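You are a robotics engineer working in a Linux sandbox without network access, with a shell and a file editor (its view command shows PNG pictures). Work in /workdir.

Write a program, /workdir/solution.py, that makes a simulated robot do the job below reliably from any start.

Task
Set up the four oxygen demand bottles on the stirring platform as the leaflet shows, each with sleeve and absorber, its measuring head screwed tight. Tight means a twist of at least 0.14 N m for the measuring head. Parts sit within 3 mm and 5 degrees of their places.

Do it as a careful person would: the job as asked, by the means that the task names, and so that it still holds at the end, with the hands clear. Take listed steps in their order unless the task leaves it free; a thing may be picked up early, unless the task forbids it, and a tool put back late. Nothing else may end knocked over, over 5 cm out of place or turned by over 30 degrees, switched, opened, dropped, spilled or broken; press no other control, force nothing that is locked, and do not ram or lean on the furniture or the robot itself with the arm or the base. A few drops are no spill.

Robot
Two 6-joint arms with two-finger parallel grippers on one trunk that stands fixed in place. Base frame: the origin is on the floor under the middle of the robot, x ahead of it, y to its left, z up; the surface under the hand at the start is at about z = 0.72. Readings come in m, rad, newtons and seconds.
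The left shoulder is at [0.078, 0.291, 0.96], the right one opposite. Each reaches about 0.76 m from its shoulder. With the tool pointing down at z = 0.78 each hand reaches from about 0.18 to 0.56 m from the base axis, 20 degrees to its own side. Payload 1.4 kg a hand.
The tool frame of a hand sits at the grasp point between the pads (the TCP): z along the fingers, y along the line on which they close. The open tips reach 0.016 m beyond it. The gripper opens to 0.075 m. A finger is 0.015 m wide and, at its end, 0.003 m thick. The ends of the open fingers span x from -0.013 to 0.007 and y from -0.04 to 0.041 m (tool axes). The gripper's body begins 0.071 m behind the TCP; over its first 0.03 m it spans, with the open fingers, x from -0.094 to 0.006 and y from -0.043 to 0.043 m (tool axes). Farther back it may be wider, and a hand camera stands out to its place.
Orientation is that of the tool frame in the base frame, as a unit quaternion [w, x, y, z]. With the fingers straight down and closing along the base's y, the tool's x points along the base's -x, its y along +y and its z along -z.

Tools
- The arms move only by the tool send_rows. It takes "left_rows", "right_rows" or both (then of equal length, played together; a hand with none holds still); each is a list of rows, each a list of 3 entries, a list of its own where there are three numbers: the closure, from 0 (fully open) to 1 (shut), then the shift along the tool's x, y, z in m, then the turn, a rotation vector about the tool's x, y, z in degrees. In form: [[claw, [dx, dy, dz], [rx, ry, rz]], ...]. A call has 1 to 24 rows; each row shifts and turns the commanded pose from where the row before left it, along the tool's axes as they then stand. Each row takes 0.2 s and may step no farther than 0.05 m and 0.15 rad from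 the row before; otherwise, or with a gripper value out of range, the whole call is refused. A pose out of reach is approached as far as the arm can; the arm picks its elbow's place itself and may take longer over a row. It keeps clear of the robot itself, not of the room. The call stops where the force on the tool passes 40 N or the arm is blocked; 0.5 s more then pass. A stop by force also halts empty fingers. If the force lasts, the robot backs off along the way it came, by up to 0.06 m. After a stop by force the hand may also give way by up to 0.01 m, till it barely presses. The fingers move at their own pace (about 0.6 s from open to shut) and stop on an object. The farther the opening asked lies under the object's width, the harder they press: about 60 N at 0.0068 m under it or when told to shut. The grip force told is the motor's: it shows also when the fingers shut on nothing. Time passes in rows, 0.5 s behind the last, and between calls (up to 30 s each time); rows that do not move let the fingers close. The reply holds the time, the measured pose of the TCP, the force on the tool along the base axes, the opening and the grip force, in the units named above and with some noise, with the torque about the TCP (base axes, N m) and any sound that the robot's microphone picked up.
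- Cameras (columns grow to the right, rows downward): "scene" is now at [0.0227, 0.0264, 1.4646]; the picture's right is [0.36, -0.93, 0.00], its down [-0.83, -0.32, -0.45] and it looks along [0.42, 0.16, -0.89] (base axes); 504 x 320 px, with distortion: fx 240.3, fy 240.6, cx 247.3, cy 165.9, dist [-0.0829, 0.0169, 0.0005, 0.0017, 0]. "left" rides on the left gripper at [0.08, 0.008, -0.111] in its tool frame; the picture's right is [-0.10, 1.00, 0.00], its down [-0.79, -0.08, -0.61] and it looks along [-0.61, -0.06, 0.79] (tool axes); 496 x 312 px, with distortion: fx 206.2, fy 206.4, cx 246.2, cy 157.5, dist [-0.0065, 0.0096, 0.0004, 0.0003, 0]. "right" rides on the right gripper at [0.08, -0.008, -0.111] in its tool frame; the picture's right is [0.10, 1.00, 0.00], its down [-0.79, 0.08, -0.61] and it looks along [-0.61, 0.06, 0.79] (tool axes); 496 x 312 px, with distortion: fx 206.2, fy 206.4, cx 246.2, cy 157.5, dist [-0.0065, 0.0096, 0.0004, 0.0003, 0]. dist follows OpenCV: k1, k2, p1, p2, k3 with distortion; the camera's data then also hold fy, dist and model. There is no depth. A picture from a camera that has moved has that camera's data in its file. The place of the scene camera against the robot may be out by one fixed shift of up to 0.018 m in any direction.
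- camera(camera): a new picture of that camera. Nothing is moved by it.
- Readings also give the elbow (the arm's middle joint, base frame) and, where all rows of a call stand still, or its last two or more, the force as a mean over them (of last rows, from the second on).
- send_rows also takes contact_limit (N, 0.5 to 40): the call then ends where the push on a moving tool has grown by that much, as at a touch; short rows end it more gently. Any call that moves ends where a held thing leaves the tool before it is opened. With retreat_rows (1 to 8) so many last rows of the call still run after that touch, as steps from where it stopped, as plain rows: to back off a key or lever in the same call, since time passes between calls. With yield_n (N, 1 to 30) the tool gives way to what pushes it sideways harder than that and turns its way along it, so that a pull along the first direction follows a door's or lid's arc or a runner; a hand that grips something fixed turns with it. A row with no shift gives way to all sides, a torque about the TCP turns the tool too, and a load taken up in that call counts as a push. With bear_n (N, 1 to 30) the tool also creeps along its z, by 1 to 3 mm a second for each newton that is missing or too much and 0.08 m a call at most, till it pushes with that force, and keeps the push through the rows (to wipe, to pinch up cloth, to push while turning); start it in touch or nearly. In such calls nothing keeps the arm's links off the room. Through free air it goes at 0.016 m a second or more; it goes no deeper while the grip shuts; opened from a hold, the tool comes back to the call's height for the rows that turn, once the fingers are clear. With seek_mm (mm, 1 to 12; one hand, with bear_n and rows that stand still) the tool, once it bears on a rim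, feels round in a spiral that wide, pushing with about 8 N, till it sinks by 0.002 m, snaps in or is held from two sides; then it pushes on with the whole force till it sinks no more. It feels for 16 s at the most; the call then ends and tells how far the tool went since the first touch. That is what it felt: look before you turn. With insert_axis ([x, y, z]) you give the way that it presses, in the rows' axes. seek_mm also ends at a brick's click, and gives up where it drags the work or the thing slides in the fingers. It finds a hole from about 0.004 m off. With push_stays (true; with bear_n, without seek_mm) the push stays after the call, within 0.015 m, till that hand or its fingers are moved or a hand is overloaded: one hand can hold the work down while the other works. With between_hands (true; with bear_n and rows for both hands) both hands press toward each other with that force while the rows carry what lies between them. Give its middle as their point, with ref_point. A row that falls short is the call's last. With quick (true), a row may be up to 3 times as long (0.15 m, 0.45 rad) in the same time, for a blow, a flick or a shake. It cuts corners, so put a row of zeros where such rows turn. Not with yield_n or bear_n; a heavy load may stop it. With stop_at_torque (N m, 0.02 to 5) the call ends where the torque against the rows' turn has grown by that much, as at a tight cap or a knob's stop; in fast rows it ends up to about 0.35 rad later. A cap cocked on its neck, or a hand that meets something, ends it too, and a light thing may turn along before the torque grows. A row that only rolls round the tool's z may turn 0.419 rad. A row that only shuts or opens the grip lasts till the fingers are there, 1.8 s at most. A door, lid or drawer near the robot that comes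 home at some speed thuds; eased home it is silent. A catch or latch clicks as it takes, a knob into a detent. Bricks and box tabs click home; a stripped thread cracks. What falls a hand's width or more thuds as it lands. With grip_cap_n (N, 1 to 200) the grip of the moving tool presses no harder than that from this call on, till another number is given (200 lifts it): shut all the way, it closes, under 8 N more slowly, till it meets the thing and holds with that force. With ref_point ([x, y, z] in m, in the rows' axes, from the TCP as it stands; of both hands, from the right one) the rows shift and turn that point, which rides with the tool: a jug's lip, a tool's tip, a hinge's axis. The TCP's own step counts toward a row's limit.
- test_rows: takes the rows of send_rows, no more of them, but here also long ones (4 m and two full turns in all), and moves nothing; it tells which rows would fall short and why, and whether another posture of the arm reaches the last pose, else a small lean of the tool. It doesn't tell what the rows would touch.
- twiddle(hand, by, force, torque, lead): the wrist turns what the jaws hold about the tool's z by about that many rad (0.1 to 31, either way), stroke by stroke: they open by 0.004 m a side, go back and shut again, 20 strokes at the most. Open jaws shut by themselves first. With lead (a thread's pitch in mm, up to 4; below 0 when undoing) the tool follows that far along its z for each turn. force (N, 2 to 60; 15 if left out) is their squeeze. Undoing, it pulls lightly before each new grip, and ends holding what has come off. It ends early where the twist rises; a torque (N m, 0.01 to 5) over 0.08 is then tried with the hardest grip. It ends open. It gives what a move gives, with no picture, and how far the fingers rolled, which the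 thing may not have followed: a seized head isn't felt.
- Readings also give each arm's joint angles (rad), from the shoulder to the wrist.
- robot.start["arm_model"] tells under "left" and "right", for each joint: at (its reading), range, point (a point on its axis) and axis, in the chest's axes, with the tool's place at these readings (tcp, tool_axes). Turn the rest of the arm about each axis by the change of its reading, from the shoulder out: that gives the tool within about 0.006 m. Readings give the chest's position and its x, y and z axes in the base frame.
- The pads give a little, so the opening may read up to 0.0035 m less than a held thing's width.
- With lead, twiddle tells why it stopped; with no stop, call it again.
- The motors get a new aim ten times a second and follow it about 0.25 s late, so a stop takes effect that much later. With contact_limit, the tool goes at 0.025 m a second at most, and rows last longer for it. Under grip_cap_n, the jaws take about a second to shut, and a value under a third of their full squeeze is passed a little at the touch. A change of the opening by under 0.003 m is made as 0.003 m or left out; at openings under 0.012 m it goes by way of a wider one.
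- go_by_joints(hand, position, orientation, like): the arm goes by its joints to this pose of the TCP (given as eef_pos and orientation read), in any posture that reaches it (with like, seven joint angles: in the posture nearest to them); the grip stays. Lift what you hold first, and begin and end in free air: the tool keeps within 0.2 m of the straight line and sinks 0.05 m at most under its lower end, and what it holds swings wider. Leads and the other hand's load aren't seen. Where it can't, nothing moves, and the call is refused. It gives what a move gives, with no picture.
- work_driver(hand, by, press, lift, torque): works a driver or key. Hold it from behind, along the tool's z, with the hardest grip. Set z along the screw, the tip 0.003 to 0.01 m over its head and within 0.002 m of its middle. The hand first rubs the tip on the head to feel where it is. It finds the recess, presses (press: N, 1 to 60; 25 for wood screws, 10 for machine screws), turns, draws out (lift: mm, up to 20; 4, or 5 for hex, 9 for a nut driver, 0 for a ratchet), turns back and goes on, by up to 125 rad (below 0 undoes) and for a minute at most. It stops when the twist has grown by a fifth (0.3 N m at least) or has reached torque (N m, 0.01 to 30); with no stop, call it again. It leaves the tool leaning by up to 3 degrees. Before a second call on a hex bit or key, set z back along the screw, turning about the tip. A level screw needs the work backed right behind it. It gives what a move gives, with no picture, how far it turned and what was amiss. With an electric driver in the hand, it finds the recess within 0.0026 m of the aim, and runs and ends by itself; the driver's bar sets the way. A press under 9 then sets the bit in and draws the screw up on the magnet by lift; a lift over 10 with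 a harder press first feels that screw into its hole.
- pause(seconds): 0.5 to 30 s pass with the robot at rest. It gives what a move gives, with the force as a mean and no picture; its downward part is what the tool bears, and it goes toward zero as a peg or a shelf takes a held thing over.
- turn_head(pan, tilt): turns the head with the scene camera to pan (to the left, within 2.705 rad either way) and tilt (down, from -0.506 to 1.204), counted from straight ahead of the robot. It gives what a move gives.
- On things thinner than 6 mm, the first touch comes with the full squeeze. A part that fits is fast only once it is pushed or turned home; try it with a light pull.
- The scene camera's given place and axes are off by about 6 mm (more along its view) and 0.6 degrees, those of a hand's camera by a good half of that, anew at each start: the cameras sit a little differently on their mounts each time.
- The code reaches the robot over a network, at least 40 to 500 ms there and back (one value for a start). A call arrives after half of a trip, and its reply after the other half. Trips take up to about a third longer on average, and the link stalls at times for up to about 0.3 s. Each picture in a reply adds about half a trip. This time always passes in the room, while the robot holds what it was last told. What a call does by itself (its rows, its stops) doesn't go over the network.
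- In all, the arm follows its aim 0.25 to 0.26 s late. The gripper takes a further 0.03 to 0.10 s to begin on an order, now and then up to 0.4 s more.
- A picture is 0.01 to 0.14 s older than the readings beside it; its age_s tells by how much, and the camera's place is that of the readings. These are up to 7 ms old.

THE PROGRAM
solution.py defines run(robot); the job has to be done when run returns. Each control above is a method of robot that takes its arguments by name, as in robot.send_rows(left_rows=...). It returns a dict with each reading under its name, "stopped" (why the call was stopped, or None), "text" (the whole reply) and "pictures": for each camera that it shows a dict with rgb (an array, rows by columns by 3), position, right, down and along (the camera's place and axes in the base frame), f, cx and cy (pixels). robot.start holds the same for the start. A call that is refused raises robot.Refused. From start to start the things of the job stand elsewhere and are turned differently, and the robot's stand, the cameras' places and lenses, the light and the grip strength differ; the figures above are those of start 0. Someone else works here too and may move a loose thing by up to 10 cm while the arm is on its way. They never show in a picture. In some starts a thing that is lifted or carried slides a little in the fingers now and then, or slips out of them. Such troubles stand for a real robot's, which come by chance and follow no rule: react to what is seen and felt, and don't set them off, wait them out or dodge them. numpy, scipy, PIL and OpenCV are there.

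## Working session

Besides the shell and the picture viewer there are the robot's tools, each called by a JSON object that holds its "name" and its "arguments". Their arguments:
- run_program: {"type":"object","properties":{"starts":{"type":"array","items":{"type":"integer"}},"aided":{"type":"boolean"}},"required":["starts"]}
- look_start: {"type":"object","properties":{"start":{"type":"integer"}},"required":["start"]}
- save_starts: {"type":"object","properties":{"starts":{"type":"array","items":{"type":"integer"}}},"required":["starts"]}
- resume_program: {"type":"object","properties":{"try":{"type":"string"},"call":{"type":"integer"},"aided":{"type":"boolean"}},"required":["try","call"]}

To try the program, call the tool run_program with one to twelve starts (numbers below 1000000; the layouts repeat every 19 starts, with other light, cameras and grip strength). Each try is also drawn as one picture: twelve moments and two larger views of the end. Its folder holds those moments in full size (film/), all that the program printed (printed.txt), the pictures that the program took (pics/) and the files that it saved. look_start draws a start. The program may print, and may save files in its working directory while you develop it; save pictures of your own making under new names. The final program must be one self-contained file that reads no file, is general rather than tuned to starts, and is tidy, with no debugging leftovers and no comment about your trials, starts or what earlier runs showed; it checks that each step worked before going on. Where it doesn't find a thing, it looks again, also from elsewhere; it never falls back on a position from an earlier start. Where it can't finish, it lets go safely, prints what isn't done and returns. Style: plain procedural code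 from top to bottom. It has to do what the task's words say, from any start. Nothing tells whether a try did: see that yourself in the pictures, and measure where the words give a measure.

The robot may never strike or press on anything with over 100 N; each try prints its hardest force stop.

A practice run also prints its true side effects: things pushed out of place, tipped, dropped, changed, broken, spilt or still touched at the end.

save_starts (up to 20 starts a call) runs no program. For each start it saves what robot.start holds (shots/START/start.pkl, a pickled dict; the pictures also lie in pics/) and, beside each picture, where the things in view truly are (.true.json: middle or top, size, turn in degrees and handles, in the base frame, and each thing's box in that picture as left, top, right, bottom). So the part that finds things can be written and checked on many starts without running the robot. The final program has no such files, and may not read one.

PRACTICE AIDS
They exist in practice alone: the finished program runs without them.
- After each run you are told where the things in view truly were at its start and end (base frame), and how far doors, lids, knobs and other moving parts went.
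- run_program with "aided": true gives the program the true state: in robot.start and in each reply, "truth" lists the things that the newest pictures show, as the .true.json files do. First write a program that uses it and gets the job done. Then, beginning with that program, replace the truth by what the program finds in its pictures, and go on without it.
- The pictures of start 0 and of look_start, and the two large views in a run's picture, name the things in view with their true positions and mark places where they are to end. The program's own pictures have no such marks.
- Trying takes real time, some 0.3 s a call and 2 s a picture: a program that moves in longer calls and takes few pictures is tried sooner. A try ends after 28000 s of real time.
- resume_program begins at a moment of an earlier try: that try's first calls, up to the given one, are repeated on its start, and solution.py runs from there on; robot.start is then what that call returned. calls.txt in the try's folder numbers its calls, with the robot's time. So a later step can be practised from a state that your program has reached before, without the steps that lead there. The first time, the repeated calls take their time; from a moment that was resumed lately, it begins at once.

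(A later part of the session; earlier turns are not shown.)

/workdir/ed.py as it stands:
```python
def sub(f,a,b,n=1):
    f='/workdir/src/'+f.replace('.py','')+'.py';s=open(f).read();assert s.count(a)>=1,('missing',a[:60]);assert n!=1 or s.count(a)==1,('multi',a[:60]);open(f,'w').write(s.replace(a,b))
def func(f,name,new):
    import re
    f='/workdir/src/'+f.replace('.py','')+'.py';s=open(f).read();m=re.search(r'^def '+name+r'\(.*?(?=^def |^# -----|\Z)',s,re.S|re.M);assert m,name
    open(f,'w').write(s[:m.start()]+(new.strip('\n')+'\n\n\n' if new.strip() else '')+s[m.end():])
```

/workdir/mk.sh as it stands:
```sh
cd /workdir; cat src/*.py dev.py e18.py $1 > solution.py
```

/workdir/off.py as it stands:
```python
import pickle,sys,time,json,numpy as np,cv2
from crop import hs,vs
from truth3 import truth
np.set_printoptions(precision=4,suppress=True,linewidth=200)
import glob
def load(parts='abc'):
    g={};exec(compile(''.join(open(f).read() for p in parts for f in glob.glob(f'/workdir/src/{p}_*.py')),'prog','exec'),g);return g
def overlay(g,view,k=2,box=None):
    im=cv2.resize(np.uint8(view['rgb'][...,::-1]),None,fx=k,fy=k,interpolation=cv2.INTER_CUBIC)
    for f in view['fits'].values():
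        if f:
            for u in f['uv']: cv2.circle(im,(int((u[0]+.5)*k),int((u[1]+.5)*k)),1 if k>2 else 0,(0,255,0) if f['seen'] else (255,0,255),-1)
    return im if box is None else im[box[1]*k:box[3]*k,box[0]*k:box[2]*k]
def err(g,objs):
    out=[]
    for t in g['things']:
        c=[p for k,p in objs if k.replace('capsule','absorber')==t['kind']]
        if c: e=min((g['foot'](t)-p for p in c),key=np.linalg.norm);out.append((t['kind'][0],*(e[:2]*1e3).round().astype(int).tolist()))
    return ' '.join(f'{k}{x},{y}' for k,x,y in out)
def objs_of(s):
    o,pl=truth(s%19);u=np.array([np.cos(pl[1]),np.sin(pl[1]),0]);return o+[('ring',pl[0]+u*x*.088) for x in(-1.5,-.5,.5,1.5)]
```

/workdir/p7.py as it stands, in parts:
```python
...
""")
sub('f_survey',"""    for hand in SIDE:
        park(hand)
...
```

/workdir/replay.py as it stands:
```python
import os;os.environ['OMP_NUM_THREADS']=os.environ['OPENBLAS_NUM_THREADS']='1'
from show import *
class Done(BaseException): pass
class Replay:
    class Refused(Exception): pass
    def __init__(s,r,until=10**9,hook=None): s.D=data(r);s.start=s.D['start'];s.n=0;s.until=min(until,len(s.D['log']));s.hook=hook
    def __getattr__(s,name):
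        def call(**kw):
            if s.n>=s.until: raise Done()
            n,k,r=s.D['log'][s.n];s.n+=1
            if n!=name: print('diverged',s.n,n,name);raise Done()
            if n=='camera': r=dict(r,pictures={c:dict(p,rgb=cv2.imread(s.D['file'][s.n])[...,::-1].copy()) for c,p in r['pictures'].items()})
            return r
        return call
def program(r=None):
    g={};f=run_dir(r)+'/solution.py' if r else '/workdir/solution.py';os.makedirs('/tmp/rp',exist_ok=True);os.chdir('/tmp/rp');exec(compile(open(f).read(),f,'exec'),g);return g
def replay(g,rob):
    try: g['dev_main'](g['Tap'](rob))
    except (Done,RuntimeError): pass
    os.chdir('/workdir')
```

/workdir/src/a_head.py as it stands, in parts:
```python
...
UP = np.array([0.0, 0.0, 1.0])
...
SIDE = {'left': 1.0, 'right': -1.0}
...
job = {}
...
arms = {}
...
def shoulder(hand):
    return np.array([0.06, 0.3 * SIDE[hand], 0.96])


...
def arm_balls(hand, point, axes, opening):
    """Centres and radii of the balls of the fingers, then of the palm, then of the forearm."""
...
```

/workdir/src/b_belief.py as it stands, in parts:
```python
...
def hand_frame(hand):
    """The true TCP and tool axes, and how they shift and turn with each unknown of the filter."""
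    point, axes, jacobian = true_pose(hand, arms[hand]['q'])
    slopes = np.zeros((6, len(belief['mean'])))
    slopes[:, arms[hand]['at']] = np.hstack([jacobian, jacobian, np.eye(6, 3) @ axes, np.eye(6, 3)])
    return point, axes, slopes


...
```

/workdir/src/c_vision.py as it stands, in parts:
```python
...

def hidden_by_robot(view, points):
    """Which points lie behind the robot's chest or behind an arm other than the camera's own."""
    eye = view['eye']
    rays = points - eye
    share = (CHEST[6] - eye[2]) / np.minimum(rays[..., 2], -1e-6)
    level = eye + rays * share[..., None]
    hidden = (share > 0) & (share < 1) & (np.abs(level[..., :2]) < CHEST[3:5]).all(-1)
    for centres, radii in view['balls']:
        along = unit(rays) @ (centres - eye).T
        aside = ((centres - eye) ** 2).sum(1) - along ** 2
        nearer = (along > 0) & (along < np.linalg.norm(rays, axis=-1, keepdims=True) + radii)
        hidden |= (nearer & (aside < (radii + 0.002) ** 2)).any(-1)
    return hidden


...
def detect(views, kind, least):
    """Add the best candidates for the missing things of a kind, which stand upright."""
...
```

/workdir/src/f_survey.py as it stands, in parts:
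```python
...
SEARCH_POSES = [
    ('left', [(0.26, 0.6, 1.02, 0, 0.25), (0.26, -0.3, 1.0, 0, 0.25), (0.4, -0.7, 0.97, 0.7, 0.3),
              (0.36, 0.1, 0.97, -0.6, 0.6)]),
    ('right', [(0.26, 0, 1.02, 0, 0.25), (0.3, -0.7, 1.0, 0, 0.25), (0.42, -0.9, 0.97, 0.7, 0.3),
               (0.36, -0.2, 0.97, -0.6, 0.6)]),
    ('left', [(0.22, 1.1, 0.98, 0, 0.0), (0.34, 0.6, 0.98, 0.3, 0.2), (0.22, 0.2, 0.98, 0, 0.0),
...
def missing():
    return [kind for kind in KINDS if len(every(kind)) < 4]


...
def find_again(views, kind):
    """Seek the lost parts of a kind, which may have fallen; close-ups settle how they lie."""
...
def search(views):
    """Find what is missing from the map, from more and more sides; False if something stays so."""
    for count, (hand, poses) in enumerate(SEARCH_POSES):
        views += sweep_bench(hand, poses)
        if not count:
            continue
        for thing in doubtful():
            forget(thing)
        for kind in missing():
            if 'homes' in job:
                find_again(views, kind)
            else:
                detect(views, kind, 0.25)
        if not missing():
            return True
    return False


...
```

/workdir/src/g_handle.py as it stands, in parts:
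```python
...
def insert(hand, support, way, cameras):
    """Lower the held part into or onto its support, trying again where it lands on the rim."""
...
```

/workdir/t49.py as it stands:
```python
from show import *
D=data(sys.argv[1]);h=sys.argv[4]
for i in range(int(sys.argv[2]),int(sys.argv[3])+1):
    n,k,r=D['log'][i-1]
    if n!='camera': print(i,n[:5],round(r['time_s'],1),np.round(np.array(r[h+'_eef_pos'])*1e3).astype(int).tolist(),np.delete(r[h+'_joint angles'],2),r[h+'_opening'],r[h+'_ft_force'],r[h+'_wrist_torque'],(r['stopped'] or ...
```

```bash
cd /workdir && sed -n 345,670p src/c_vision.py; cat runs/043_start5718/dev.txt | cut -c1-160
```

```text
    information, pull = information[:6, :6] - mix @ information[6:, :6], pull[:6] - mix @ pull[6:]

    gain = np.linalg.inv(np.eye(6) + information @ spread)
    surprise = pull @ x[:6] - pull @ spread @ gain @ pull
    fit = dict(shape, uv=uv + flow @ x[:6], surprise=surprise)
    fit['score'] = fit_score(view, shape, fit['uv'], support)
    fit['seen'] = fit['score'] > 0.62 and (surprise < 16 or fit['score'] > 0.7 and shape['share'] > 0.5)
    if fit['seen'] and surprise >= 16:
        unsettle(thing)
        gain = np.linalg.inv(np.eye(6) + information @ wide)
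    if fit['seen']:
        link = belief['cov'] @ slopes.T
        belief['mean'] += link @ gain @ pull
        belief['cov'] -= link @ gain @ information @ link.T
        belief['cov'] = (belief['cov'] + belief['cov'].T) / 2
    return fit


def digest(view):
    """Update the filter with all that a fresh view shows: first what stands, then what is held."""
    before = belief['mean'].copy(), belief['cov'].copy()
    view['balls'] = [arm_balls(hand, *hand_frame(hand)[:2], arms[hand]['opening'])
                     for hand in SIDE if hand != view['camera']]
    view['bodies'] = [(thing, body_frame(thing)) for thing in things]
    align(view)
    for thing in sorted(things, key=lambda t: (bool(t['hand']), KINDS.index(t['kind']))):
        view['fits'][id(thing)] = measure(view, thing)
    seen = [fit['seen'] for fit in view['fits'].values() if fit]
    view['trusted'] = sum(seen) >= 0.4 * len(seen)
    if not view['trusted']:
        belief['mean'], belief['cov'] = before
    for thing in things if view['trusted'] else []:
        fit = view['fits'][id(thing)]
        if fit and fit['seen']:
            thing['missed'] = 0
        elif fit and fit['share'] > 0.6 and len(fit['uv']) > 20:
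            thing['missed'] += 1
    view['eye'], view['axes'], _ = camera_frame(view)
    return view


def photograph(camera):
    return new_view(camera, job['robot'].camera(camera=camera)['pictures'][camera])


def look(camera):
    return digest(photograph(camera))


def shows(view, thing):
    fit = view['fits'].get(id(thing))
    return bool(view['trusted'] and fit and fit['seen'])


def shown(marks, cameras):
    """Look with each of the cameras; whether any of these things shows in any picture."""
    views = [look(camera) for camera in cameras]
    return any(shows(view, thing) for view in views for thing in marks)


# ---------------------------------------------------------------- finding things

def stencil(kind, axis):
    """A colour, spots (toward the eye, sideways, along) where a thing has it, and spots beside them."""
    radius, height = RADIUS[kind], HEIGHT[kind]
    circle = heading(np.arange(12) * np.pi / 6)
    if kind == 'ring':
        return kind, circle * 0.033 + UP * height, np.vstack([circle * 0.014, circle[3::6] * 0.044])
    if kind == 'absorber' and upright(axis):
        return kind, circle[::3] * 0.002 + UP * 0.048, circle[2:11] * [0.018, 0.012, 0] + UP * 0.048
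    if kind == 'head' and not upright(axis):
        front = heading(np.arange(-3, 4) * np.pi / 6)
        return 'collar', front * 0.0215 + UP * 0.007, np.vstack([
            front[::6] * 0.031 + UP * 0.007, front[1::2] * radius + UP * 0.036, front[2:5] * 0.005 - UP * 0.018])
    levels = np.linspace(0.55 if kind == 'head' else 0.15, 0.9, 4) * height
    widths = {'bottle': [0.017, 0.017, 0.017, 0.007], 'sleeve': [0.005, 0.005, 0.007, 0.008],
              'head': [0.018] * 4, 'absorber': [0.002] * 4}[kind]
    inside = [[w * (k == 0), k * w, z] for z, w in zip(levels, widths) for k in (-1, 0, 1)]
    outside = [[0, k * (radius + 0.007), z] for z in levels for k in (-1, 1)]
    reach = radius + 0.01 if upright(axis) else 0.0
    outside += [[sign * reach, k * radius / 2, z - sign * (radius + 0.01 - reach)] for k in (-1, 1)
                for sign, z in ((1, 0), (-1, height))]
    return kind, np.array(inside), np.array(outside)


def unexplained(view, known):
    """A mask of the pixels that show neither the robot's own hand nor one of the known things."""
    mask = view['free'].copy()
    circle = heading(np.arange(12) * np.pi / 6)
    for thing in known:
        (place, axes), profile = body_frame(thing), PROFILE[thing['kind']]
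        if (place - view['eye']) @ view['axes'][:, 2] > 0.05:
            rims = circle[:, None] * (profile[:, :1] + 0.002) + UP * profile[:, 1:]
            blank_out(mask, pixels(view, place + rims @ axes.T))
    return mask


def likeness(views, kind, spots, frames):
    """How much the views look as if a thing of this kind rested with each frame over each spot."""
    sums = np.zeros((len(frames), 2, 2, len(spots)))
    for view in views:
        mask = unexplained(view, things)
        usable = ~hidden_by_robot(view, spots + UP * HEIGHT[kind] / 2)
        for frame, totals in zip(frames, sums):
            axis = frame[:, 2]
            feet = resting_feet(kind, spots, axis)[:, None]
            sideways = unit(np.cross(axis, view['eye'] - feet))
            colour, *patterns = stencil(kind, axis)
            for pattern, total in zip(patterns, totals):
                uv = pixels(view, feet + np.cross(sideways, axis) * pattern[:, :1]
                            + sideways * pattern[:, 1:2] + axis * pattern[:, 2:])
                weights = sample(mask, uv) * usable[:, None]
                total += [(weights * sample(view['maps'][colour], uv)).mean(1), weights.mean(1)]
    inside = sums[:, 0, 0] / (sums[:, 0, 1] + 0.15)
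    outside = (sums[:, 1, 0] + 0.1) / (sums[:, 1, 1] + 0.15)
    return inside - outside


def add_thing(kind, place, frame):
    """Enter a new thing; its place is as far out as the scene camera's pose is."""
    at = belief['spare'].pop() if belief['spare'] else new_unknowns(np.zeros(5), np.zeros(5))
    eye, _, slopes = camera_frame(job['overview'])
    ray = place - eye
    things.append({'kind': kind, 'at': at, 'missed': 0})
    rest_at(things[-1], place, frame, [0.005, 0.005, 0.0002, 0.001],
            (np.eye(3) - np.outer(ray, UP) / ray[2]) @ carried(slopes, ray)[:3])
    return things[-1]


def forget(thing):
    """Strike a thing off the map, and whatever sits on it."""
    for other in [other for other in things if other['on'] is thing]:
        forget(other)
    things[:] = [other for other in things if other is not thing]
    belief['spare'].append(thing['at'])


def confirmed(views, thing):
    """Whether most of the views that have a newly found thing in sight show its outline."""
    scores = []
    for view in views:
        shape = outline(view, thing)
        if shape and shape['share'] > 0.5:
            shifts = np.broadcast_to(np.eye(2), (len(shape['uv']), 2, 2))
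            shift, _, _, support = fit_edges(view, shape, shifts, 2 * np.eye(2), np.zeros(2))
            scores.append(fit_score(view, shape, shape['uv'] + shift, support))
    return bool(scores) and np.median(scores) > 0.7


def likely_spots(views, kind, cues):
    """The spots within reach near which some view has one of these colours at its height."""
    step = 0.0025 if kind == 'absorber' else 0.005
    x, y = np.meshgrid(np.arange(0.08, 0.86, step), np.arange(-0.6, 0.85, step))
    spots = np.stack([x.ravel(), y.ravel(), np.full(x.size, LEVEL[kind])], 1)
    spots = spots[np.minimum(*[distance(spots, shoulder(hand)) for hand in SIDE]) < 0.79]
    hint = 0
    for view, (colour, height) in itertools.product(views, cues):
        view['eye'], view['axes'], _ = camera_frame(view)
        near = cv2.dilate(view['maps'][colour] * view['free'], np.ones((21, 21)))
        hint += sample(near, pixels(view, spots + UP * height))
    return spots[hint > 0.6]


def untaken(kind, spots):
    """Which spots neither the leaflet nor a known thing takes up."""
    return ((box_gap(spots[:, None], 0.8 * RADIUS[kind], occupied()) > 0)
            & (box_gap(spots[:, None], 0.0, job['leaflet']) > -0.005))


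def best_foot(views, kind, spots, frame, merit):
    """The merit and the foot with which a thing over one of the spots lies best on the edges."""
    feet = resting_feet(kind, spots, frame[:, 2])
    thing = add_thing(kind, feet[merit.argmax()], frame)
    shifts = feet[:, None] - foot(thing)
    borders = [border_merit(view, shape, pixels(view, shape['points'] + shifts))
               for view in views if (shape := outline(view, thing))]
    forget(thing)
    merit = merit + 2 * sum(borders) / max(len(borders), 1)
    return merit.max(), feet[merit.argmax()]


def detect(views, kind, least):
    """Add the best candidates for the missing things of a kind, which stand upright."""
    spots = likely_spots(views, kind, [(kind, 0.8 * HEIGHT[kind])])
    for _ in range(20):
        spots = spots[untaken(kind, spots)]
        if len(every(kind)) == 4 or not len(spots):
            return
        merit = likeness(views, kind, spots, [np.eye(3)])[0]
        spots, merit = spots[merit > least / 2], merit[merit > least / 2]
        if kind == 'absorber':
            rivals = np.vstack([spots] + [foot(thing) for thing in loose(kind)])
            in_row = np.abs(distance(spots[:, None], rivals) - 0.042) < 0.003
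            backing = (in_row * np.r_[merit, [0.8] * len(loose(kind))]).max(1, initial=0)
            merit = (2 * merit + backing) / 3
        if merit.max(initial=0) < least:
            return
        near = distance(spots, spots[merit.argmax()]) < 2.2 * RADIUS[kind]
        place = best_foot(views, kind, spots[near], np.eye(3), merit[near])[1]
        thing = add_thing(kind, place, np.eye(3))
        if not confirmed(views, thing):
            spots = spots[~near | (distance(spots, place) > 0.03)]
            forget(thing)


def unchanged(spots):
    """Which spots held no part at the start, and are seen from the head to look as they did then."""
    view, points = job['overview'], spots + UP * 0.015
    change = cv2.GaussianBlur(np.log((view['rgb'] + 10) / (job['first picture'] + 10)), (0, 0), 1.2)
    change = np.maximum(np.abs(change).max(2), 1 - unexplained(view, things))
    calm = np.float32(cv2.dilate(change, np.ones((7, 7))) < 0.1)
    return ((sample(calm, pixels(view, points)) > 0.5) & ~hidden_by_robot(view, points)
            & (distance(spots[:, None], job['homes']).min(1) > 0.03))


def darker_at_foot(view, absorber):
    """Whether an absorber looks darker toward its foot, where its stripes are, than toward its top."""
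    place, axis = foot_and_axis(absorber)
    steps = np.arange(0.007, 0.017, 0.0005)
    facing = unit(np.cross(np.cross(axis, view['eye'] - place), axis)) * RADIUS['absorber']
    points = place + facing + np.multiply.outer([steps, HEIGHT['absorber'] - steps], axis)
    return np.less(*sample(view['rgb'], pixels(view, points)).mean((1, 2)))


def trial(views, kind, place, frame):
    """Fit a thing near this pose to all the views, but leave the filter; its score and its pose."""
    thing = add_thing(kind, place, frame)
    before = belief['mean'].copy(), belief['cov'].copy()
    fits = [(view, fit) for view in views if (fit := measure(view, thing)) and fit['share'] > 0.5]
    place, axis = foot_and_axis(thing)
    if kind == 'absorber' and not upright(axis):
        if sum(darker_at_foot(view, thing) - 0.5 for view, fit in fits if fit['seen']) < 0:
            place, axis = place + axis * HEIGHT[kind], -axis
    belief['mean'], belief['cov'] = before
    forget(thing)
    for view in views:
        view['eye'], view['axes'], _ = camera_frame(view)
    if abs(axis[2]) < 0.9:
        frame = tool(np.arctan2(axis[1], axis[0]), np.arccos(-frame[2, 2]))
    return sum(fit['score'] for _, fit in fits) / (len(fits) + 0.25), place, frame


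def best_fit(views, kind, spots):
    """The score, foot and frame with which a thing over these spots, upright or fallen, fits best."""
    frames = [np.eye(3)] + fallen_frames(kind, 10)
    merits = likeness(views, kind, spots, frames)
    options = [(*best_foot(views, kind, spots, frame, merit), frame) for frame, merit in zip(frames, merits)
               if merit.max() > 0.6 * merits.max() or abs(frame[2, 2]) > 0.9]
    trials = []
    for _, place, frame in sorted(options, key=lambda option: -option[0]):
        fresh = all(frame[:, 2] @ other[:, 2] < 0.8 for _, _, other in trials)
        if fresh and len(trials) < 3 or abs(frame[2, 2]) > 0.9:
            trials.append(trial(views, kind, place, frame))
    return max(trials, key=lambda option: option[0])


def row_of(kind):
    """The middle of a row of things and its heading, which points to the robot's left."""
    places = np.array([foot(thing) for thing in every(kind)])
    along = np.linalg.svd(places - places.mean(0))[2][0]
    return places.mean(0), np.arctan2(along[1], along[0]) % np.pi


def stand_of(kind, half_length, half_width):
    """A list of the box, if it is known, in which a row of four things stands."""
    if len(every(kind)) < 4:
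        return []
    middle, angle = row_of(kind)
    return [[middle[0], middle[1], angle, half_length, half_width, 0.0, TABLE + 0.028]]


def find_leaflet(view):
    """The leaflet that leans back behind the platform, as boxes that the hands must keep out of."""
    middle, angle = row_of('ring')
    grid = np.meshgrid(np.arange(0.06, 0.45, 0.008), np.arange(-0.3, 0.3, 0.01), np.arange(-0.4, 0.41, 0.04))
    back, side, turn = [values.ravel() for values in grid]
    places = (middle * [1, 1, 0] + UP * TABLE + np.outer(back, heading(angle - np.pi / 2))
              + np.outer(side, heading(angle)))
    along, away = heading(angle + turn), heading(angle + turn - np.pi / 2)

    def on_sheet(image, spots):
        return sample(image, pixels(view, places[:, None] + along[:, None] * spots[:, :1]
                                    + (UP + 0.58 * away[:, None]) * spots[:, 1:]))

    rim = np.array([(s, z) for s in np.linspace(-1, 1, 7) for z in np.linspace(-1, 1, 7)
                    if (abs(s) == 1) != (abs(z) == 1)])
    outward, rim = np.trunc(rim), rim * [0.21, 0.1325] + [0, 0.1325]
    paper = cv2.morphologyEx(view['rgb'], cv2.MORPH_CLOSE, np.ones((5, 5)))
    edge = np.linalg.norm(on_sheet(paper, rim - 0.007 * outward) - on_sheet(paper, rim + 0.007 * outward), axis=-1)
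    ink = cv2.GaussianBlur(ramp((paper - view['rgb']).mean(2), 10, 40), (0, 0), 3)
    inked = np.minimum(on_sheet(ink, rim - 0.04 * outward), 0.15) / 0.15
    merit = (edge / (edge + 20) + 0.5 * inked).mean(1)
    best = merit.argmax()
    if merit[best] < 0.85:
        return []
    return [[*(places[best] + away[best] * (0.1 + 0.58 * rise / 2))[:2], angle + turn[best], 0.18,
             0.07 - 0.58 * rise / 2, 0.03, TABLE + rise + 0.07] for rise in (0.0, 0.07, 0.14, 0.21)]


def posts(kind, place, axis=UP):
    """The boxes that a part takes up."""
    radius, half = RADIUS[kind], HEIGHT[kind] / 2
    if not upright(axis):
        x, y, z = place + axis * half
        return [[x, y, np.arctan2(axis[1], axis[0]), (half - radius / 2) * np.hypot(*axis[:2]), 0, radius,
                 z + max(radius, -axis[2] * half)]]
    steps = [(0.028, 0.09), (0.022, 0.1), (0.016, 0.125)] if kind == 'bottle' else [(radius, 2 * half)]
    return [[place[0], place[1], 0, 0, 0, radius, place[2] + top] for radius, top in steps]


def occupied(clear_at=()):
    """Boxes for the platform and for the things that rest somewhere, but for those at some places."""
    boxes = stand_of('ring', 0.185, 0.055)
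    for thing in things:
        if not thing['hand'] and all(distance(foot(thing), place) > 0.02 for place in clear_at):
            boxes += posts(thing['kind'], foot(thing), thing['frame'][:, 2])
    return boxes


def obstacles(clear_at=()):
    return BODY + job['leaflet'] + job['rack'] + occupied(clear_at)


#6 look scene ok 
#6 new r0 [0.58  0.15  0.748]
#6 new r1 [0.42  0.375 0.748]
#6 new r2 [0.525 0.225 0.748]
#6 new h3 [ 0.545 -0.125  0.72 ]
#6 new h4 [ 0.655 -0.145  0.72 ]
#6 new h5 [0.73  0.005 0.72 ]
#6 new h6 [ 0.825 -0.115  0.72 ]
#6 new s7 [0.24  0.355 0.72 ]
#6 new s8 [0.46  0.085 0.72 ]
#6 new s9 [0.23 0.29 0.72]
#6 new b10 [0.305 0.435 0.72 ]
#6 new b11 [0.28 0.56 0.72]
#6 new b12 [0.21  0.485 0.72 ]
#6 look scene ok r0 r1 r2 h3 h4 h5 h6 s7 s8 s9 b10 b11 b12
#8 look left ok r0 r1 r2 b10 b11 b12
#10 look left ok r0 r1 r2 h3 h5 h6 s8
#12 look left ok r0 r1 r2 h3 H4 h5 h6 s8
#14 look left ok r0 r2 h3 h4 h5 s8
#18 look right ok r0 r2 h3 h4 h5 h6 s8
#20 look right ok r0 r2 h3 h4 h6 s7 s8 s9 b10 b11 b12
#22 look right ok r0 r1 r2 h3 h4 h5 s8 s9 b10
#24 look right ok r0 r1 r2 h3 h4 h5 h6 s7 s8 s9 b10 b11 b12
#26 new r13 [0.465 0.295 0.748]
#26 new s14 [0.19  0.175 0.72 ]
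#26 new a15 [ 0.42   -0.0025  0.727 ]
#26 new a16 [0.34   0.0275 0.727 ]
#26 new a17 [0.38   0.0125 0.727 ]
#26 new a18 [ 0.46   -0.0175  0.727 ]
#28 look left ok r1 s7 b10 b11 b12 r13
#30 look left ok r1 b11 r13
#32 look left ok r0 r1 R2! h3 h4 h5 h6 s7 s8 s9 b10 b11 b12 r13 a15 a16 a17 a18
#34 look left ok r0 r1 r2 h3 r13 s14 a15 a16 a17 a18
#39 look right ok h3 h4 h5 a15 a18
#41 look right ok r0 r2 h3 h4 h5 h6 s8 a15 a17 a18
#43 look right ok R0 r1 r2 h3 h4 h6 s8 r13 a15 a16 a17
#47 look scene ok r0 r1 r2 h3 h4 h5 h6 s7 s8 s9 b10 b11 b12 r13 S14 a15 a16 a17 a18
```

```bash
cd /workdir && cat > t59.py <<'E'
from replay import *
np.set_printoptions(precision=3,suppress=True,linewidth=200)
r='043_start5718';g=program(r)
inner=g['detect']
def det(views,kind,least):
    if kind=='bottle' and len(g['every'](kind))==3:
        p=np.array([[0.126,0.521,.72]])
        print('--detect',len(views),'hint',np.min(np.linalg.norm(g['likely_spots'](views,kind,[(kind,0.8*g['HEIGHT'][kind])])-p,axis=1)),'untaken',g['untaken'](kind,p),'like',g['likeness'](views,kind,p,[np.eye(3)]),[round(float(g['likeness']([v],kind,p,[np.eye(3)])[0,0]),2) for v in views])
        print('hidden',[bool(g['hidden_by_robot'](v,p+[0,0,.06])[0]) for v in views],[g['pixels'](v,p+[0,0,.06])[0].round() for v in views][:12])
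    inner(views,kind,least)
g['detect']=det
replay(g,Replay(r,60))
E
python3 t59.py | cut -c1-600; grep -h -i bottle runs/043_start5718/*.txt | head -5 | cut -c1-400; N=1 K=1.3 C=2 python3 show.py 043_start5718 6 28 30 8
```

```text
--detect 9 hint 0.0014142135623723504 untaken [ True] like [[0.259]] [0.25, -0.67, -0.67, -0.67, -0.67, -0.67, -0.67, -0.67, -0.43]
hidden [False, False, False, False, False, True, True, True, False] [array([ 60., 240.]), array([361., -87.]), array([  988., -1197.]), array([ 3000., -3000.]), array([-2876., -3000.]), array([1260., -211.]), array([468., 179.]), array([849., -28.]), array([514., 151.])]
--detect 13 hint 0.0014142135623723504 untaken [ True] like [[0.4033]] [0.27, -0.67, -0.67, -0.67, -0.67, -0.67, -0.67, -0.67, -0.43, 0.4, -0.67, -0.67, -0.67]
hidden [False, False, False, False, False, True, True, True, False, False, False, False, False] [array([ 60., 240.]), array([362., -88.]), array([ 1005., -1223.]), array([ 3000., -3000.]), array([-2824., -3000.]), array([1262., -211.]), array([468., 179.]), array([851., -27.]), array([514., 151.]), array([278.,  72.]), array([ 462., -136.]), array([431., -66.])]
--detect 16 hint 0.0014142135623723504 untaken [ True] like [[0.405]] [0.27, -0.67, -0.67, -0.67, -0.67, -0.67, -0.67, -0.67, -0.43, 0.4, -0.67, -0.67, -0.67, -0.67, -0.67, -0.67]
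hidden [False, False, False, False, False, True, True, True, False, False, False, False, False, True, False, True] [array([ 60., 240.]), array([363., -89.]), array([ 1005., -1231.]), array([ 3000., -3000.]), array([-2946., -3000.]), array([1259., -210.]), array([469., 179.]), array([852., -29.]), array([514., 151.]), array([278.,  71.]), array([ 464., -138.]), array([431., -67.])]
Not done: 1 of the bottles not found; 4 of the bottles not in place; 4 of the sleeves not in place; 4 of the absorbers not in place; 4 of the heads not in place
Not done: 1 of the bottles not found; 4 of the bottles not in place; 4 of the sleeves not in place; 4 of the absorbers not in place; 4 of the heads not in place
```

View /workdir/v/x.png

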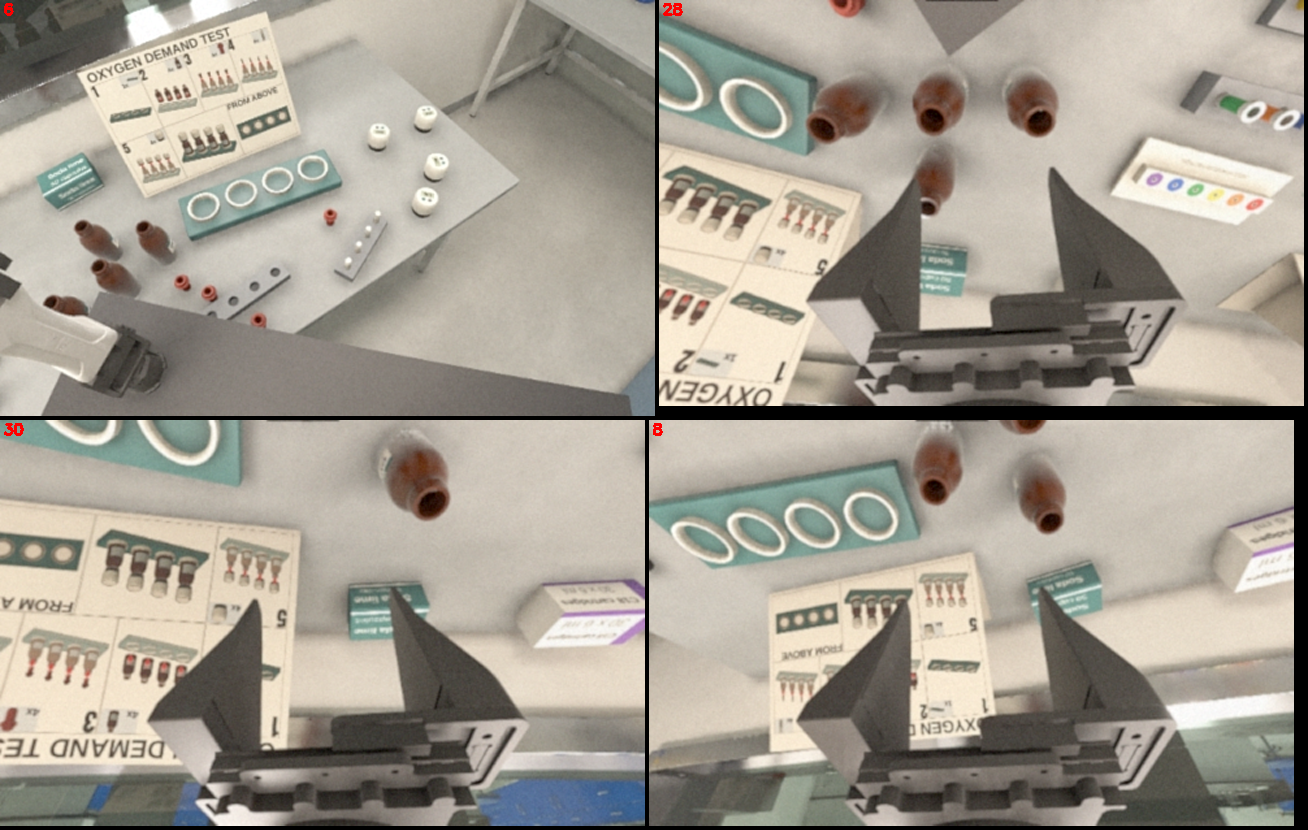

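```bash
cd /workdir && cat > t60.py <<'E'
from replay import *
np.set_printoptions(precision=3,suppress=True,linewidth=200)
r='043_start5718';g=program(r if len(sys.argv)>1 else None)
inner=g['confirmed']
def conf(views,thing):
    if thing['kind']=='bottle':
        sc=[]
        for i,view in enumerate(views):
            shape=g['outline'](view,thing)
            if shape and shape['share']>.5:
                shifts=np.broadcast_to(np.eye(2),(len(shape['uv']),2,2));shift,_,_,support=g['fit_edges'](view,shape,shifts,2*np.eye(2),np.zeros(2))
                sc.append((i,round(float(g['fit_score'](view,shape,shape['uv']+shift,support)),2),round(float(shape['share']),2)))
        print(len(views),g['foot'](thing),sc)
    return inner(views,thing)
g['confirmed']=conf
inner2=g['digest'];done=[]
def dig(view):
    v=inner2(view)
    if view['camera']=='scene' and not done:
        done.append(1);im=np.ascontiguousarray(cv2.resize(np.uint8(v['rgb'][...,::-1]),None,fx=2,fy=2))
        for c,rr in v['balls']:
            for x,y in zip(c,rr):
                u=g['pixels'](v,x[None])[0]*2;cv2.circle(im,(int(u[0]),int(u[1])),int(2*v['f']*y/((x-v['eye'])@v['axes'][:,2])),(0,0,255),1)
        cv2.imwrite('/workdir/v/x.png',im)
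    return v
g['digest']=dig
replay(g,Replay(r,40))
E
python3 t60.py old | cut -c1-200
python3 - <<'E'
import sys;sys.path.insert(0,'/workdir')
from ed import *
sub('c_vision','''    view['balls'] = [arm_balls(hand, *hand_frame(hand)[:2], arms[hand]['opening'])
                     for hand in SIDE if hand != view['camera']]
''','''    view['balls'] = [whole_arm(hand) for hand in SIDE if hand != view['camera']]
''')
sub('c_vision','''def hidden_by_robot(view, points):''','''def whole_arm(hand):
    """The balls of an arm as it stands, with more of them from the chest up to the elbow."""
    centres, radii = arm_balls(hand, *hand_frame(hand)[:2], arms[hand]['opening'])
    upper = np.vstack([shoulder(hand) - UP * 0.05, np.linspace(shoulder(hand), centres[-5], 6)])
    return np.vstack([centres, upper]), np.r_[radii, np.full(7, 0.04)]


def hidden_by_robot(view, points):''')
sub('c_vision','return bool(scores) and np.median(scores) > 0.7','return bool(scores) and sorted(scores)[len(scores) // 2] > 0.7')
sub('c_vision','"""Whether most of the views that','"""Whether at least half of the views that')
E
sh mk.sh; echo new; python3 t60.py | cut -c1-200
```

```text
1 [0.305 0.435 0.72 ] [(0, 0.84, 1.0)]
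1 [0.28 0.56 0.72] [(0, 0.87, 1.0)]
1 [0.21  0.485 0.72 ] [(0, 0.71, 1.0)]
1 [0.125 0.555 0.72 ] [(0, 0.51, 0.63)]
9 [0.12  0.535 0.72 ] [(0, 0.61, 0.84)]
9 [0.145 0.57  0.72 ] [(0, 0.43, 0.71), (6, 0.32, 0.85)]
13 [0.12  0.535 0.72 ] [(0, 0.62, 0.84), (9, 0.77, 1.0)]
13 [0.125 0.565 0.72 ] [(0, 0.43, 0.7), (6, 0.51, 0.53), (9, 0.13, 1.0)]
new
1 [0.305 0.435 0.72 ] [(0, 0.84, 1.0)]
1 [0.28 0.56 0.72] [(0, 0.87, 1.0)]
1 [0.21  0.485 0.72 ] [(0, 0.71, 1.0)]
13 [0.12  0.535 0.72 ] [(9, 0.77, 1.0)]
diverged 39 camera send_rows
```

View /workdir/v/x.png

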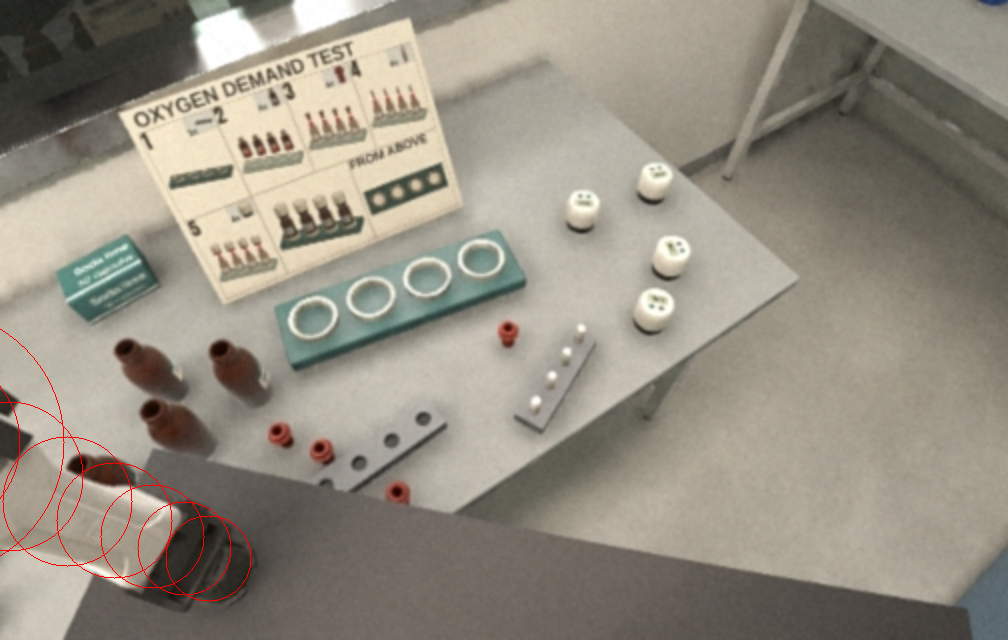

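```bash
cd /workdir && python3 - <<'E'
from ed import *
sub('f_survey','''        for kind in missing():
            if 'homes' in job:
                find_again(views, kind)
            else:
                detect(views, kind, 0.25)
''','''        for kind in missing():
            if 'homes' not in job:
                detect(views, kind, 0.25)
            if 'homes' in job or count == len(SEARCH_POSES) - 1:
                find_again(views, kind)
''')
sub('c_vision','''    view, points = job['overview'], spots + UP * 0.015
''','''    if 'homes' not in job:
        return np.zeros(len(spots), bool)
    view, points = job['overview'], spots + UP * 0.015
''')
E
grep -v "look\|line_up\|lower\|let_go" runs/043_start5712/dev.txt | cut -c1-200 | head -70; ls runs/043_start5712; python3 t49.py 043_start5712 294 306 right | cut -c1-200;  python3 t49.py 043_start5712 294 306 left | cut -c1-200
```

```text
#6 new r0 [0.485 0.345 0.748]
#6 new r1 [0.49  0.26  0.748]
#6 new r2 [0.49  0.17  0.748]
#6 new r3 [0.49  0.08  0.748]
#6 new h4 [ 0.35 -0.14  0.72]
#6 new h5 [0.38  0.065 0.72 ]
#6 new h6 [ 0.33 -0.24  0.72]
#6 new h7 [ 0.62 -0.18  0.72]
#6 new s8 [0.595 0.225 0.72 ]
#6 new s9 [0.335 0.61  0.72 ]
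#6 new s10 [0.375 0.39  0.72 ]
#6 new s11 [0.56  0.505 0.72 ]
#6 new b12 [0.43  0.735 0.72 ]
#6 new b13 [0.41  0.635 0.72 ]
#6 new b14 [0.455 0.515 0.72 ]
#6 new b15 [0.67 0.51 0.72]
#26 new a16 [0.2825 0.0125 0.727 ]
#26 new a17 [0.28   0.0975 0.727 ]
#26 new a18 [0.28  0.055 0.727]
#26 new a19 [0.28  0.14  0.727]
#26 CARRY b14 [0.455  0.5129 0.7201] r3 left [ 28.  28. -27.] 0.0
#35 close_in True left b14 [0.1, -0.6, -0.9]
#37 take True b14 open 0.0539 59.6
#57 seated True b14 [-0.6, 0.6, 0.0] [0. 0.] TRUE 0.748 0
#57 CARRY b15 [0.6764 0.5081 0.72  ] r2 left [ 48.  27. -49.] 0.4
#68 close_in True left b15 [0.1, 0.7, -2.3]
#70 take True b15 open 0.0549 59.2
#99 seated True b15 [-0.2, 0.4, 0.0] [0. 0.] TRUE 0.748 0
#99 CARRY b12 [0.4351 0.7318 0.7202] r1 left [ 32.  49. -54.] 0.5
#112 close_in True left b12 [0.3, -0.3, -2.5]
#114 take True b12 open 0.0553 58.6
#142 seated True b12 [-0.2, -0.6, 0.0] [0. 0.] TRUE 0.748 0
#142 CARRY b13 [0.413  0.6305 0.7202] r0 left [20. 43. 54.] 0.4
#155 close_in True left b13 [-0.2, 0.5, -2.3]
#157 take True b13 open 0.0556 58.4
#177 seated True b13 [-0.4, -0.7, 0.0] [0. 0.] TRUE 0.748 0
#177 CARRY s9 [0.3377 0.6071 0.7202] b14 left [ 28.  48. -28.] 0.1
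#186 close_in True left s9 [0.2, -0.6, -0.7]
#188 take True s9 open 0.0189 3.4
#213 seated True s9 [0.8, -0.9, -0.0] [0. 0.] TRUE 0.839 0
#213 CARRY s10 [0.3772 0.3854 0.72  ] b15 left [ 28.  15. -17.] 0.1
#227 close_in True left s10 [-0.6, 0.3, -1.0]
#229 take True s10 open 0.0171 4.8
#255 seated True s10 [0.4, 0.1, -0.0] [0. 0.] TRUE 0.839 0
#255 CARRY s11 [0.5622 0.499  0.7199] b12 left [28. 22. -6.] 0.1
#276 close_in True left s11 [0.0, 0.7, -0.9]
#278 take True s11 open 0.0175 5.1
#296 seated True s11 [0.5, 0.6, -0.0] [0. 0.] TRUE 0.839 0
#296 CARRY s8 [0.5932 0.2228 0.7198] b13 left [44.  8. -2.] 2.2
#303 close_in False left s8 [-1.6, 0.2, 43.6]
#303 take False s8 open 0.0525 0.0
#303 RECOVER s8
#310 inspect False s8
#334 fit sleeve 0.78 [0.579 0.309 0.732] [ 0.27 -0.95  0.17]
#341 fit sleeve 0.91 [0.579 0.309 0.732] [ 0.31 -0.94  0.17]
calls.txt
data.pkl
dev.txt
film
film.png
pics
printed.txt
solution.py
294 send_ 449.4 [461, 142, 974] [ 0.707  0.679  1.237  0.297  0.97  -0.506] 0.0749 [-3.1, -2.8, -0.4] [-0.08, 0.04, -0.03] 
297 send_ 455.2 [443, -457, 1007] [-0.428  0.15   1.632  0.756  1.381 -0.354] 0.0749 [3.9, -2.0, 1.9] [-0.03, -0.05, 0.01] 
298 send_ 458.8 [90, -559, 1034] [-1.445 -0.068  1.662  1.318  1.562 -0.101] 0.0749 [1.4, -2.0, 0.8] [-0.05, -0.01, 0.02] 
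299 go_by 459.6 [100, -539, 1031] [-1.405 -0.07   1.674  1.382  1.569 -0.01 ] 0.0749 [-0.5, -0.7, 0.3] [-0.01, 0.03, 0.02] 
300 send_ 460.4 [100, -539, 1031] [-1.405 -0.07   1.674  1.382  1.569 -0.01 ] 0.0749 [0.4, -0.8, 0.8] [0.0, -0.02, 0.03] 
301 send_ 462.7 [100, -539, 1031] [-1.405 -0.07   1.674  1.384  1.569 -0.01 ] 0.0749 [0.5, -0.6, 0.4] [-0.03, 0.01, 0.01] 
304 send_ 466.4 [100, -538, 1031] [-1.403 -0.07   1.674  1.384  1.571 -0.01 ] 0.0749 [-0.2, -0.9, 0.6] [-0.04, 0.02, 0.02] 
306 send_ 471.4 [100, -538, 1031] [-1.403 -0.07   1.674  1.384  1.571 -0.01 ] 0.0749 [-1.2, -1.6, -0.3] [0.03, -0.01, 0.04] 
294 send_ 449.4 [482, 247, 925] [0.106 0.33  1.688 0.639 1.527 0.012] 0.0525 [2.7, -0.7, -2.1] [0.02, -0.08, 0.0] 
297 send_ 455.2 [482, 246, 926] [0.108 0.328 1.688 0.639 1.527 0.012] 0.0525 [0.7, -0.3, -2.1] [0.02, -0.04, -0.01] 
298 send_ 458.8 [482, 246, 926] [0.108 0.328 1.686 0.639 1.527 0.012] 0.0525 [0.5, 1.0, -1.4] [0.03, -0.04, 0.0] 
299 go_by 459.6 [482, 246, 926] [0.108 0.328 1.686 0.639 1.527 0.014] 0.0525 [1.1, 0.0, -1.8] [0.04, -0.02, -0.01] 
300 send_ 460.4 [482, 246, 926] [0.108 0.328 1.686 0.639 1.527 0.014] 0.0525 [0.1, -0.4, -1.6] [-0.05, -0.03, -0.01] 
301 send_ 462.7 [587, 218, 804] [0.192 0.742 1.672 0.003 1.754 0.253] 0.0525 [-0.6, 0.6, 1.6] [0.0, 0.05, -0.05] 
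304 send_ 466.4 [499, 273, 957] [ 0.017  0.487  1.307  1.007  1.333 -0.482] 0.0525 [-0.8, -1.0, -2.6] [0.03, -0.05, 0.02] 
306 send_ 471.4 [107, 527, 1027] [-1.405 -0.094  1.714  1.386  1.52   0.009] 0.0525 [1.7, 2.8, 2.9] [0.01, -0.04, 0.01] 
```

```bash
cd /workdir && grep "look" runs/043_start5712/dev.txt | sed -n '/#29[0-9]/,/#342/p' | cut -c1-120 | head -24; N=1 K=1.3 C=2 python3 show.py 043_start5712 296 302 305 340
```

```text
#295 look left ok r0 r1 r2 r3 h7 s9 s10 s11 b12 b13 b14 b15
#296 look right ok r0 s10 s11 b12 b13 b15
#302 look left UNTRUSTED S8
#303 look left UNTRUSTED S8
#305 look left ok r1 r2 r3 h4 h5 h7 S8! s9 s10 s11 b12 b13 b14 b15
#310 look right ok R0 r1 r2 r3 h5 S8 s9 b12 b13 b14 b15
#314 look scene ok r0 r1 r2 r3 h4 h5 h6 h7 s9 s10 s11 b12! b13 b14 b15 a16 a17 a18 a19
#316 look left ok r0 r1 r2 s11 b12! b13 b15
#318 look left ok r0 r1 r2 r3 h4 h5 h6 h7 s10 s11 b12 b13 b14 b15 a16 a17 a18 a19
#320 look left ok r0 r1 r2 r3 h4 h5 h6 h7 s9 s10 s11 b12 b13 b14 b15
#322 look left ok r0 r1 r2 r3 h4 h5 h7 s9 s10 s11 b12 b13 b14 b15
#326 look right ok r1 r2 r3 h4 h5 h6 h7 s9 s10 b14 b15
#328 look right ok r1 r2 r3 h4! h5! h7! s9 s10 s11 b12 b14 b15 a16 a17 a18 a19
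#330 look right ok r0 r1 r2 r3 h4 h5 h7 s9 s11 b12 b13 b14 b15 a19
#332 look right ok r0 r1 r2 r3 h4 h5 h7 s11 b12 b13 b14 b15 a16 a17 a18 a19
#336 look left ok r0 r1 r2 s10 s11 B12! b13 b15
#341 look right ok r0 r1 r2 r3 h5 s9 s11 B12! b13 b14 b15
#345 look scene ok r0 r1 r2 r3 h4 h5 h6 h7 s9 s10 s11 b12! b13 b14 b15 a16 a17 a18 a19
#346 look scene ok r0 r1 r2 r3 h4 h5 h6 h7 s9 s10 s11 b12 b13 b14 b15 a16 a17 a18 a19
#347 look scene ok r0 r1 r2 r3 h4 h5 h6 h7 s9 s10 s11 b12 b13 b14 b15 a16 a17 a18 a19
#348 look scene ok r0 r1 r2 r3 h4 h5 h6 h7 s9 s10 s11 b12 b13 b14 b15 a16 a17 a18 a19
#349 look scene ok r0 r1 r2 r3 h4 h5 h6 h7 s9 s10 s11 b12 b13 b14 b15 a16 a17 a18 a19
#350 look scene ok r0 r1 r2 r3 h4 h5 h6 h7 s9 s10 s11 b12 b13 b14 b15 a16 a17 a18 a19
#351 look scene ok r0 r1 r2 r3 h4 h5 h6 h7 s9 s10 s11 b12 b13 b14 b15 a16 a17 a18 a19Traceback (most recent call last):
  File "/workdir/show.py", line 16, in <module>
    a=sys.argv[1:];D=data(a[0]);k=float(os.environ.get('K',1.5));box=eval(os.environ.get('B','None'));c=int(os.environ.get('C',2));ims=[pic(D,int(n),k,box,not os.environ.get('N')) for n in a[1:]]
                                                                                                                                        ~~~^^^^^^^^^^^^^^^^^^^^^^^^^^^^^^^^^^^^^^^^
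  File "/workdir/show.py", line 8, in pic
    im=cv2.imread(D['file'][n]);im=(255*(im/255.)**.75).astype(np.uint8);im=cv2.resize(im,None,fx=k,fy=k,interpolation=cv2.INTER_CUBIC)
                  ~~~~~~~~~^^^
KeyError: 340
```

View /workdir/v/x.png

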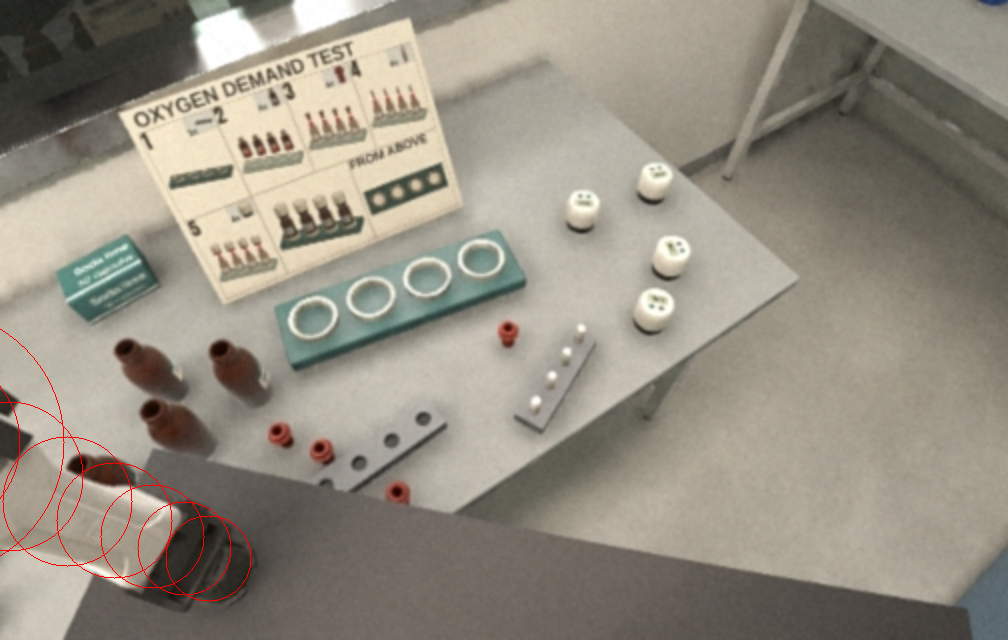

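```bash
cd /workdir && N=1 K=1.3 C=2 python3 show.py 043_start5712 302 305 336 345
```

```text
(no output)
```

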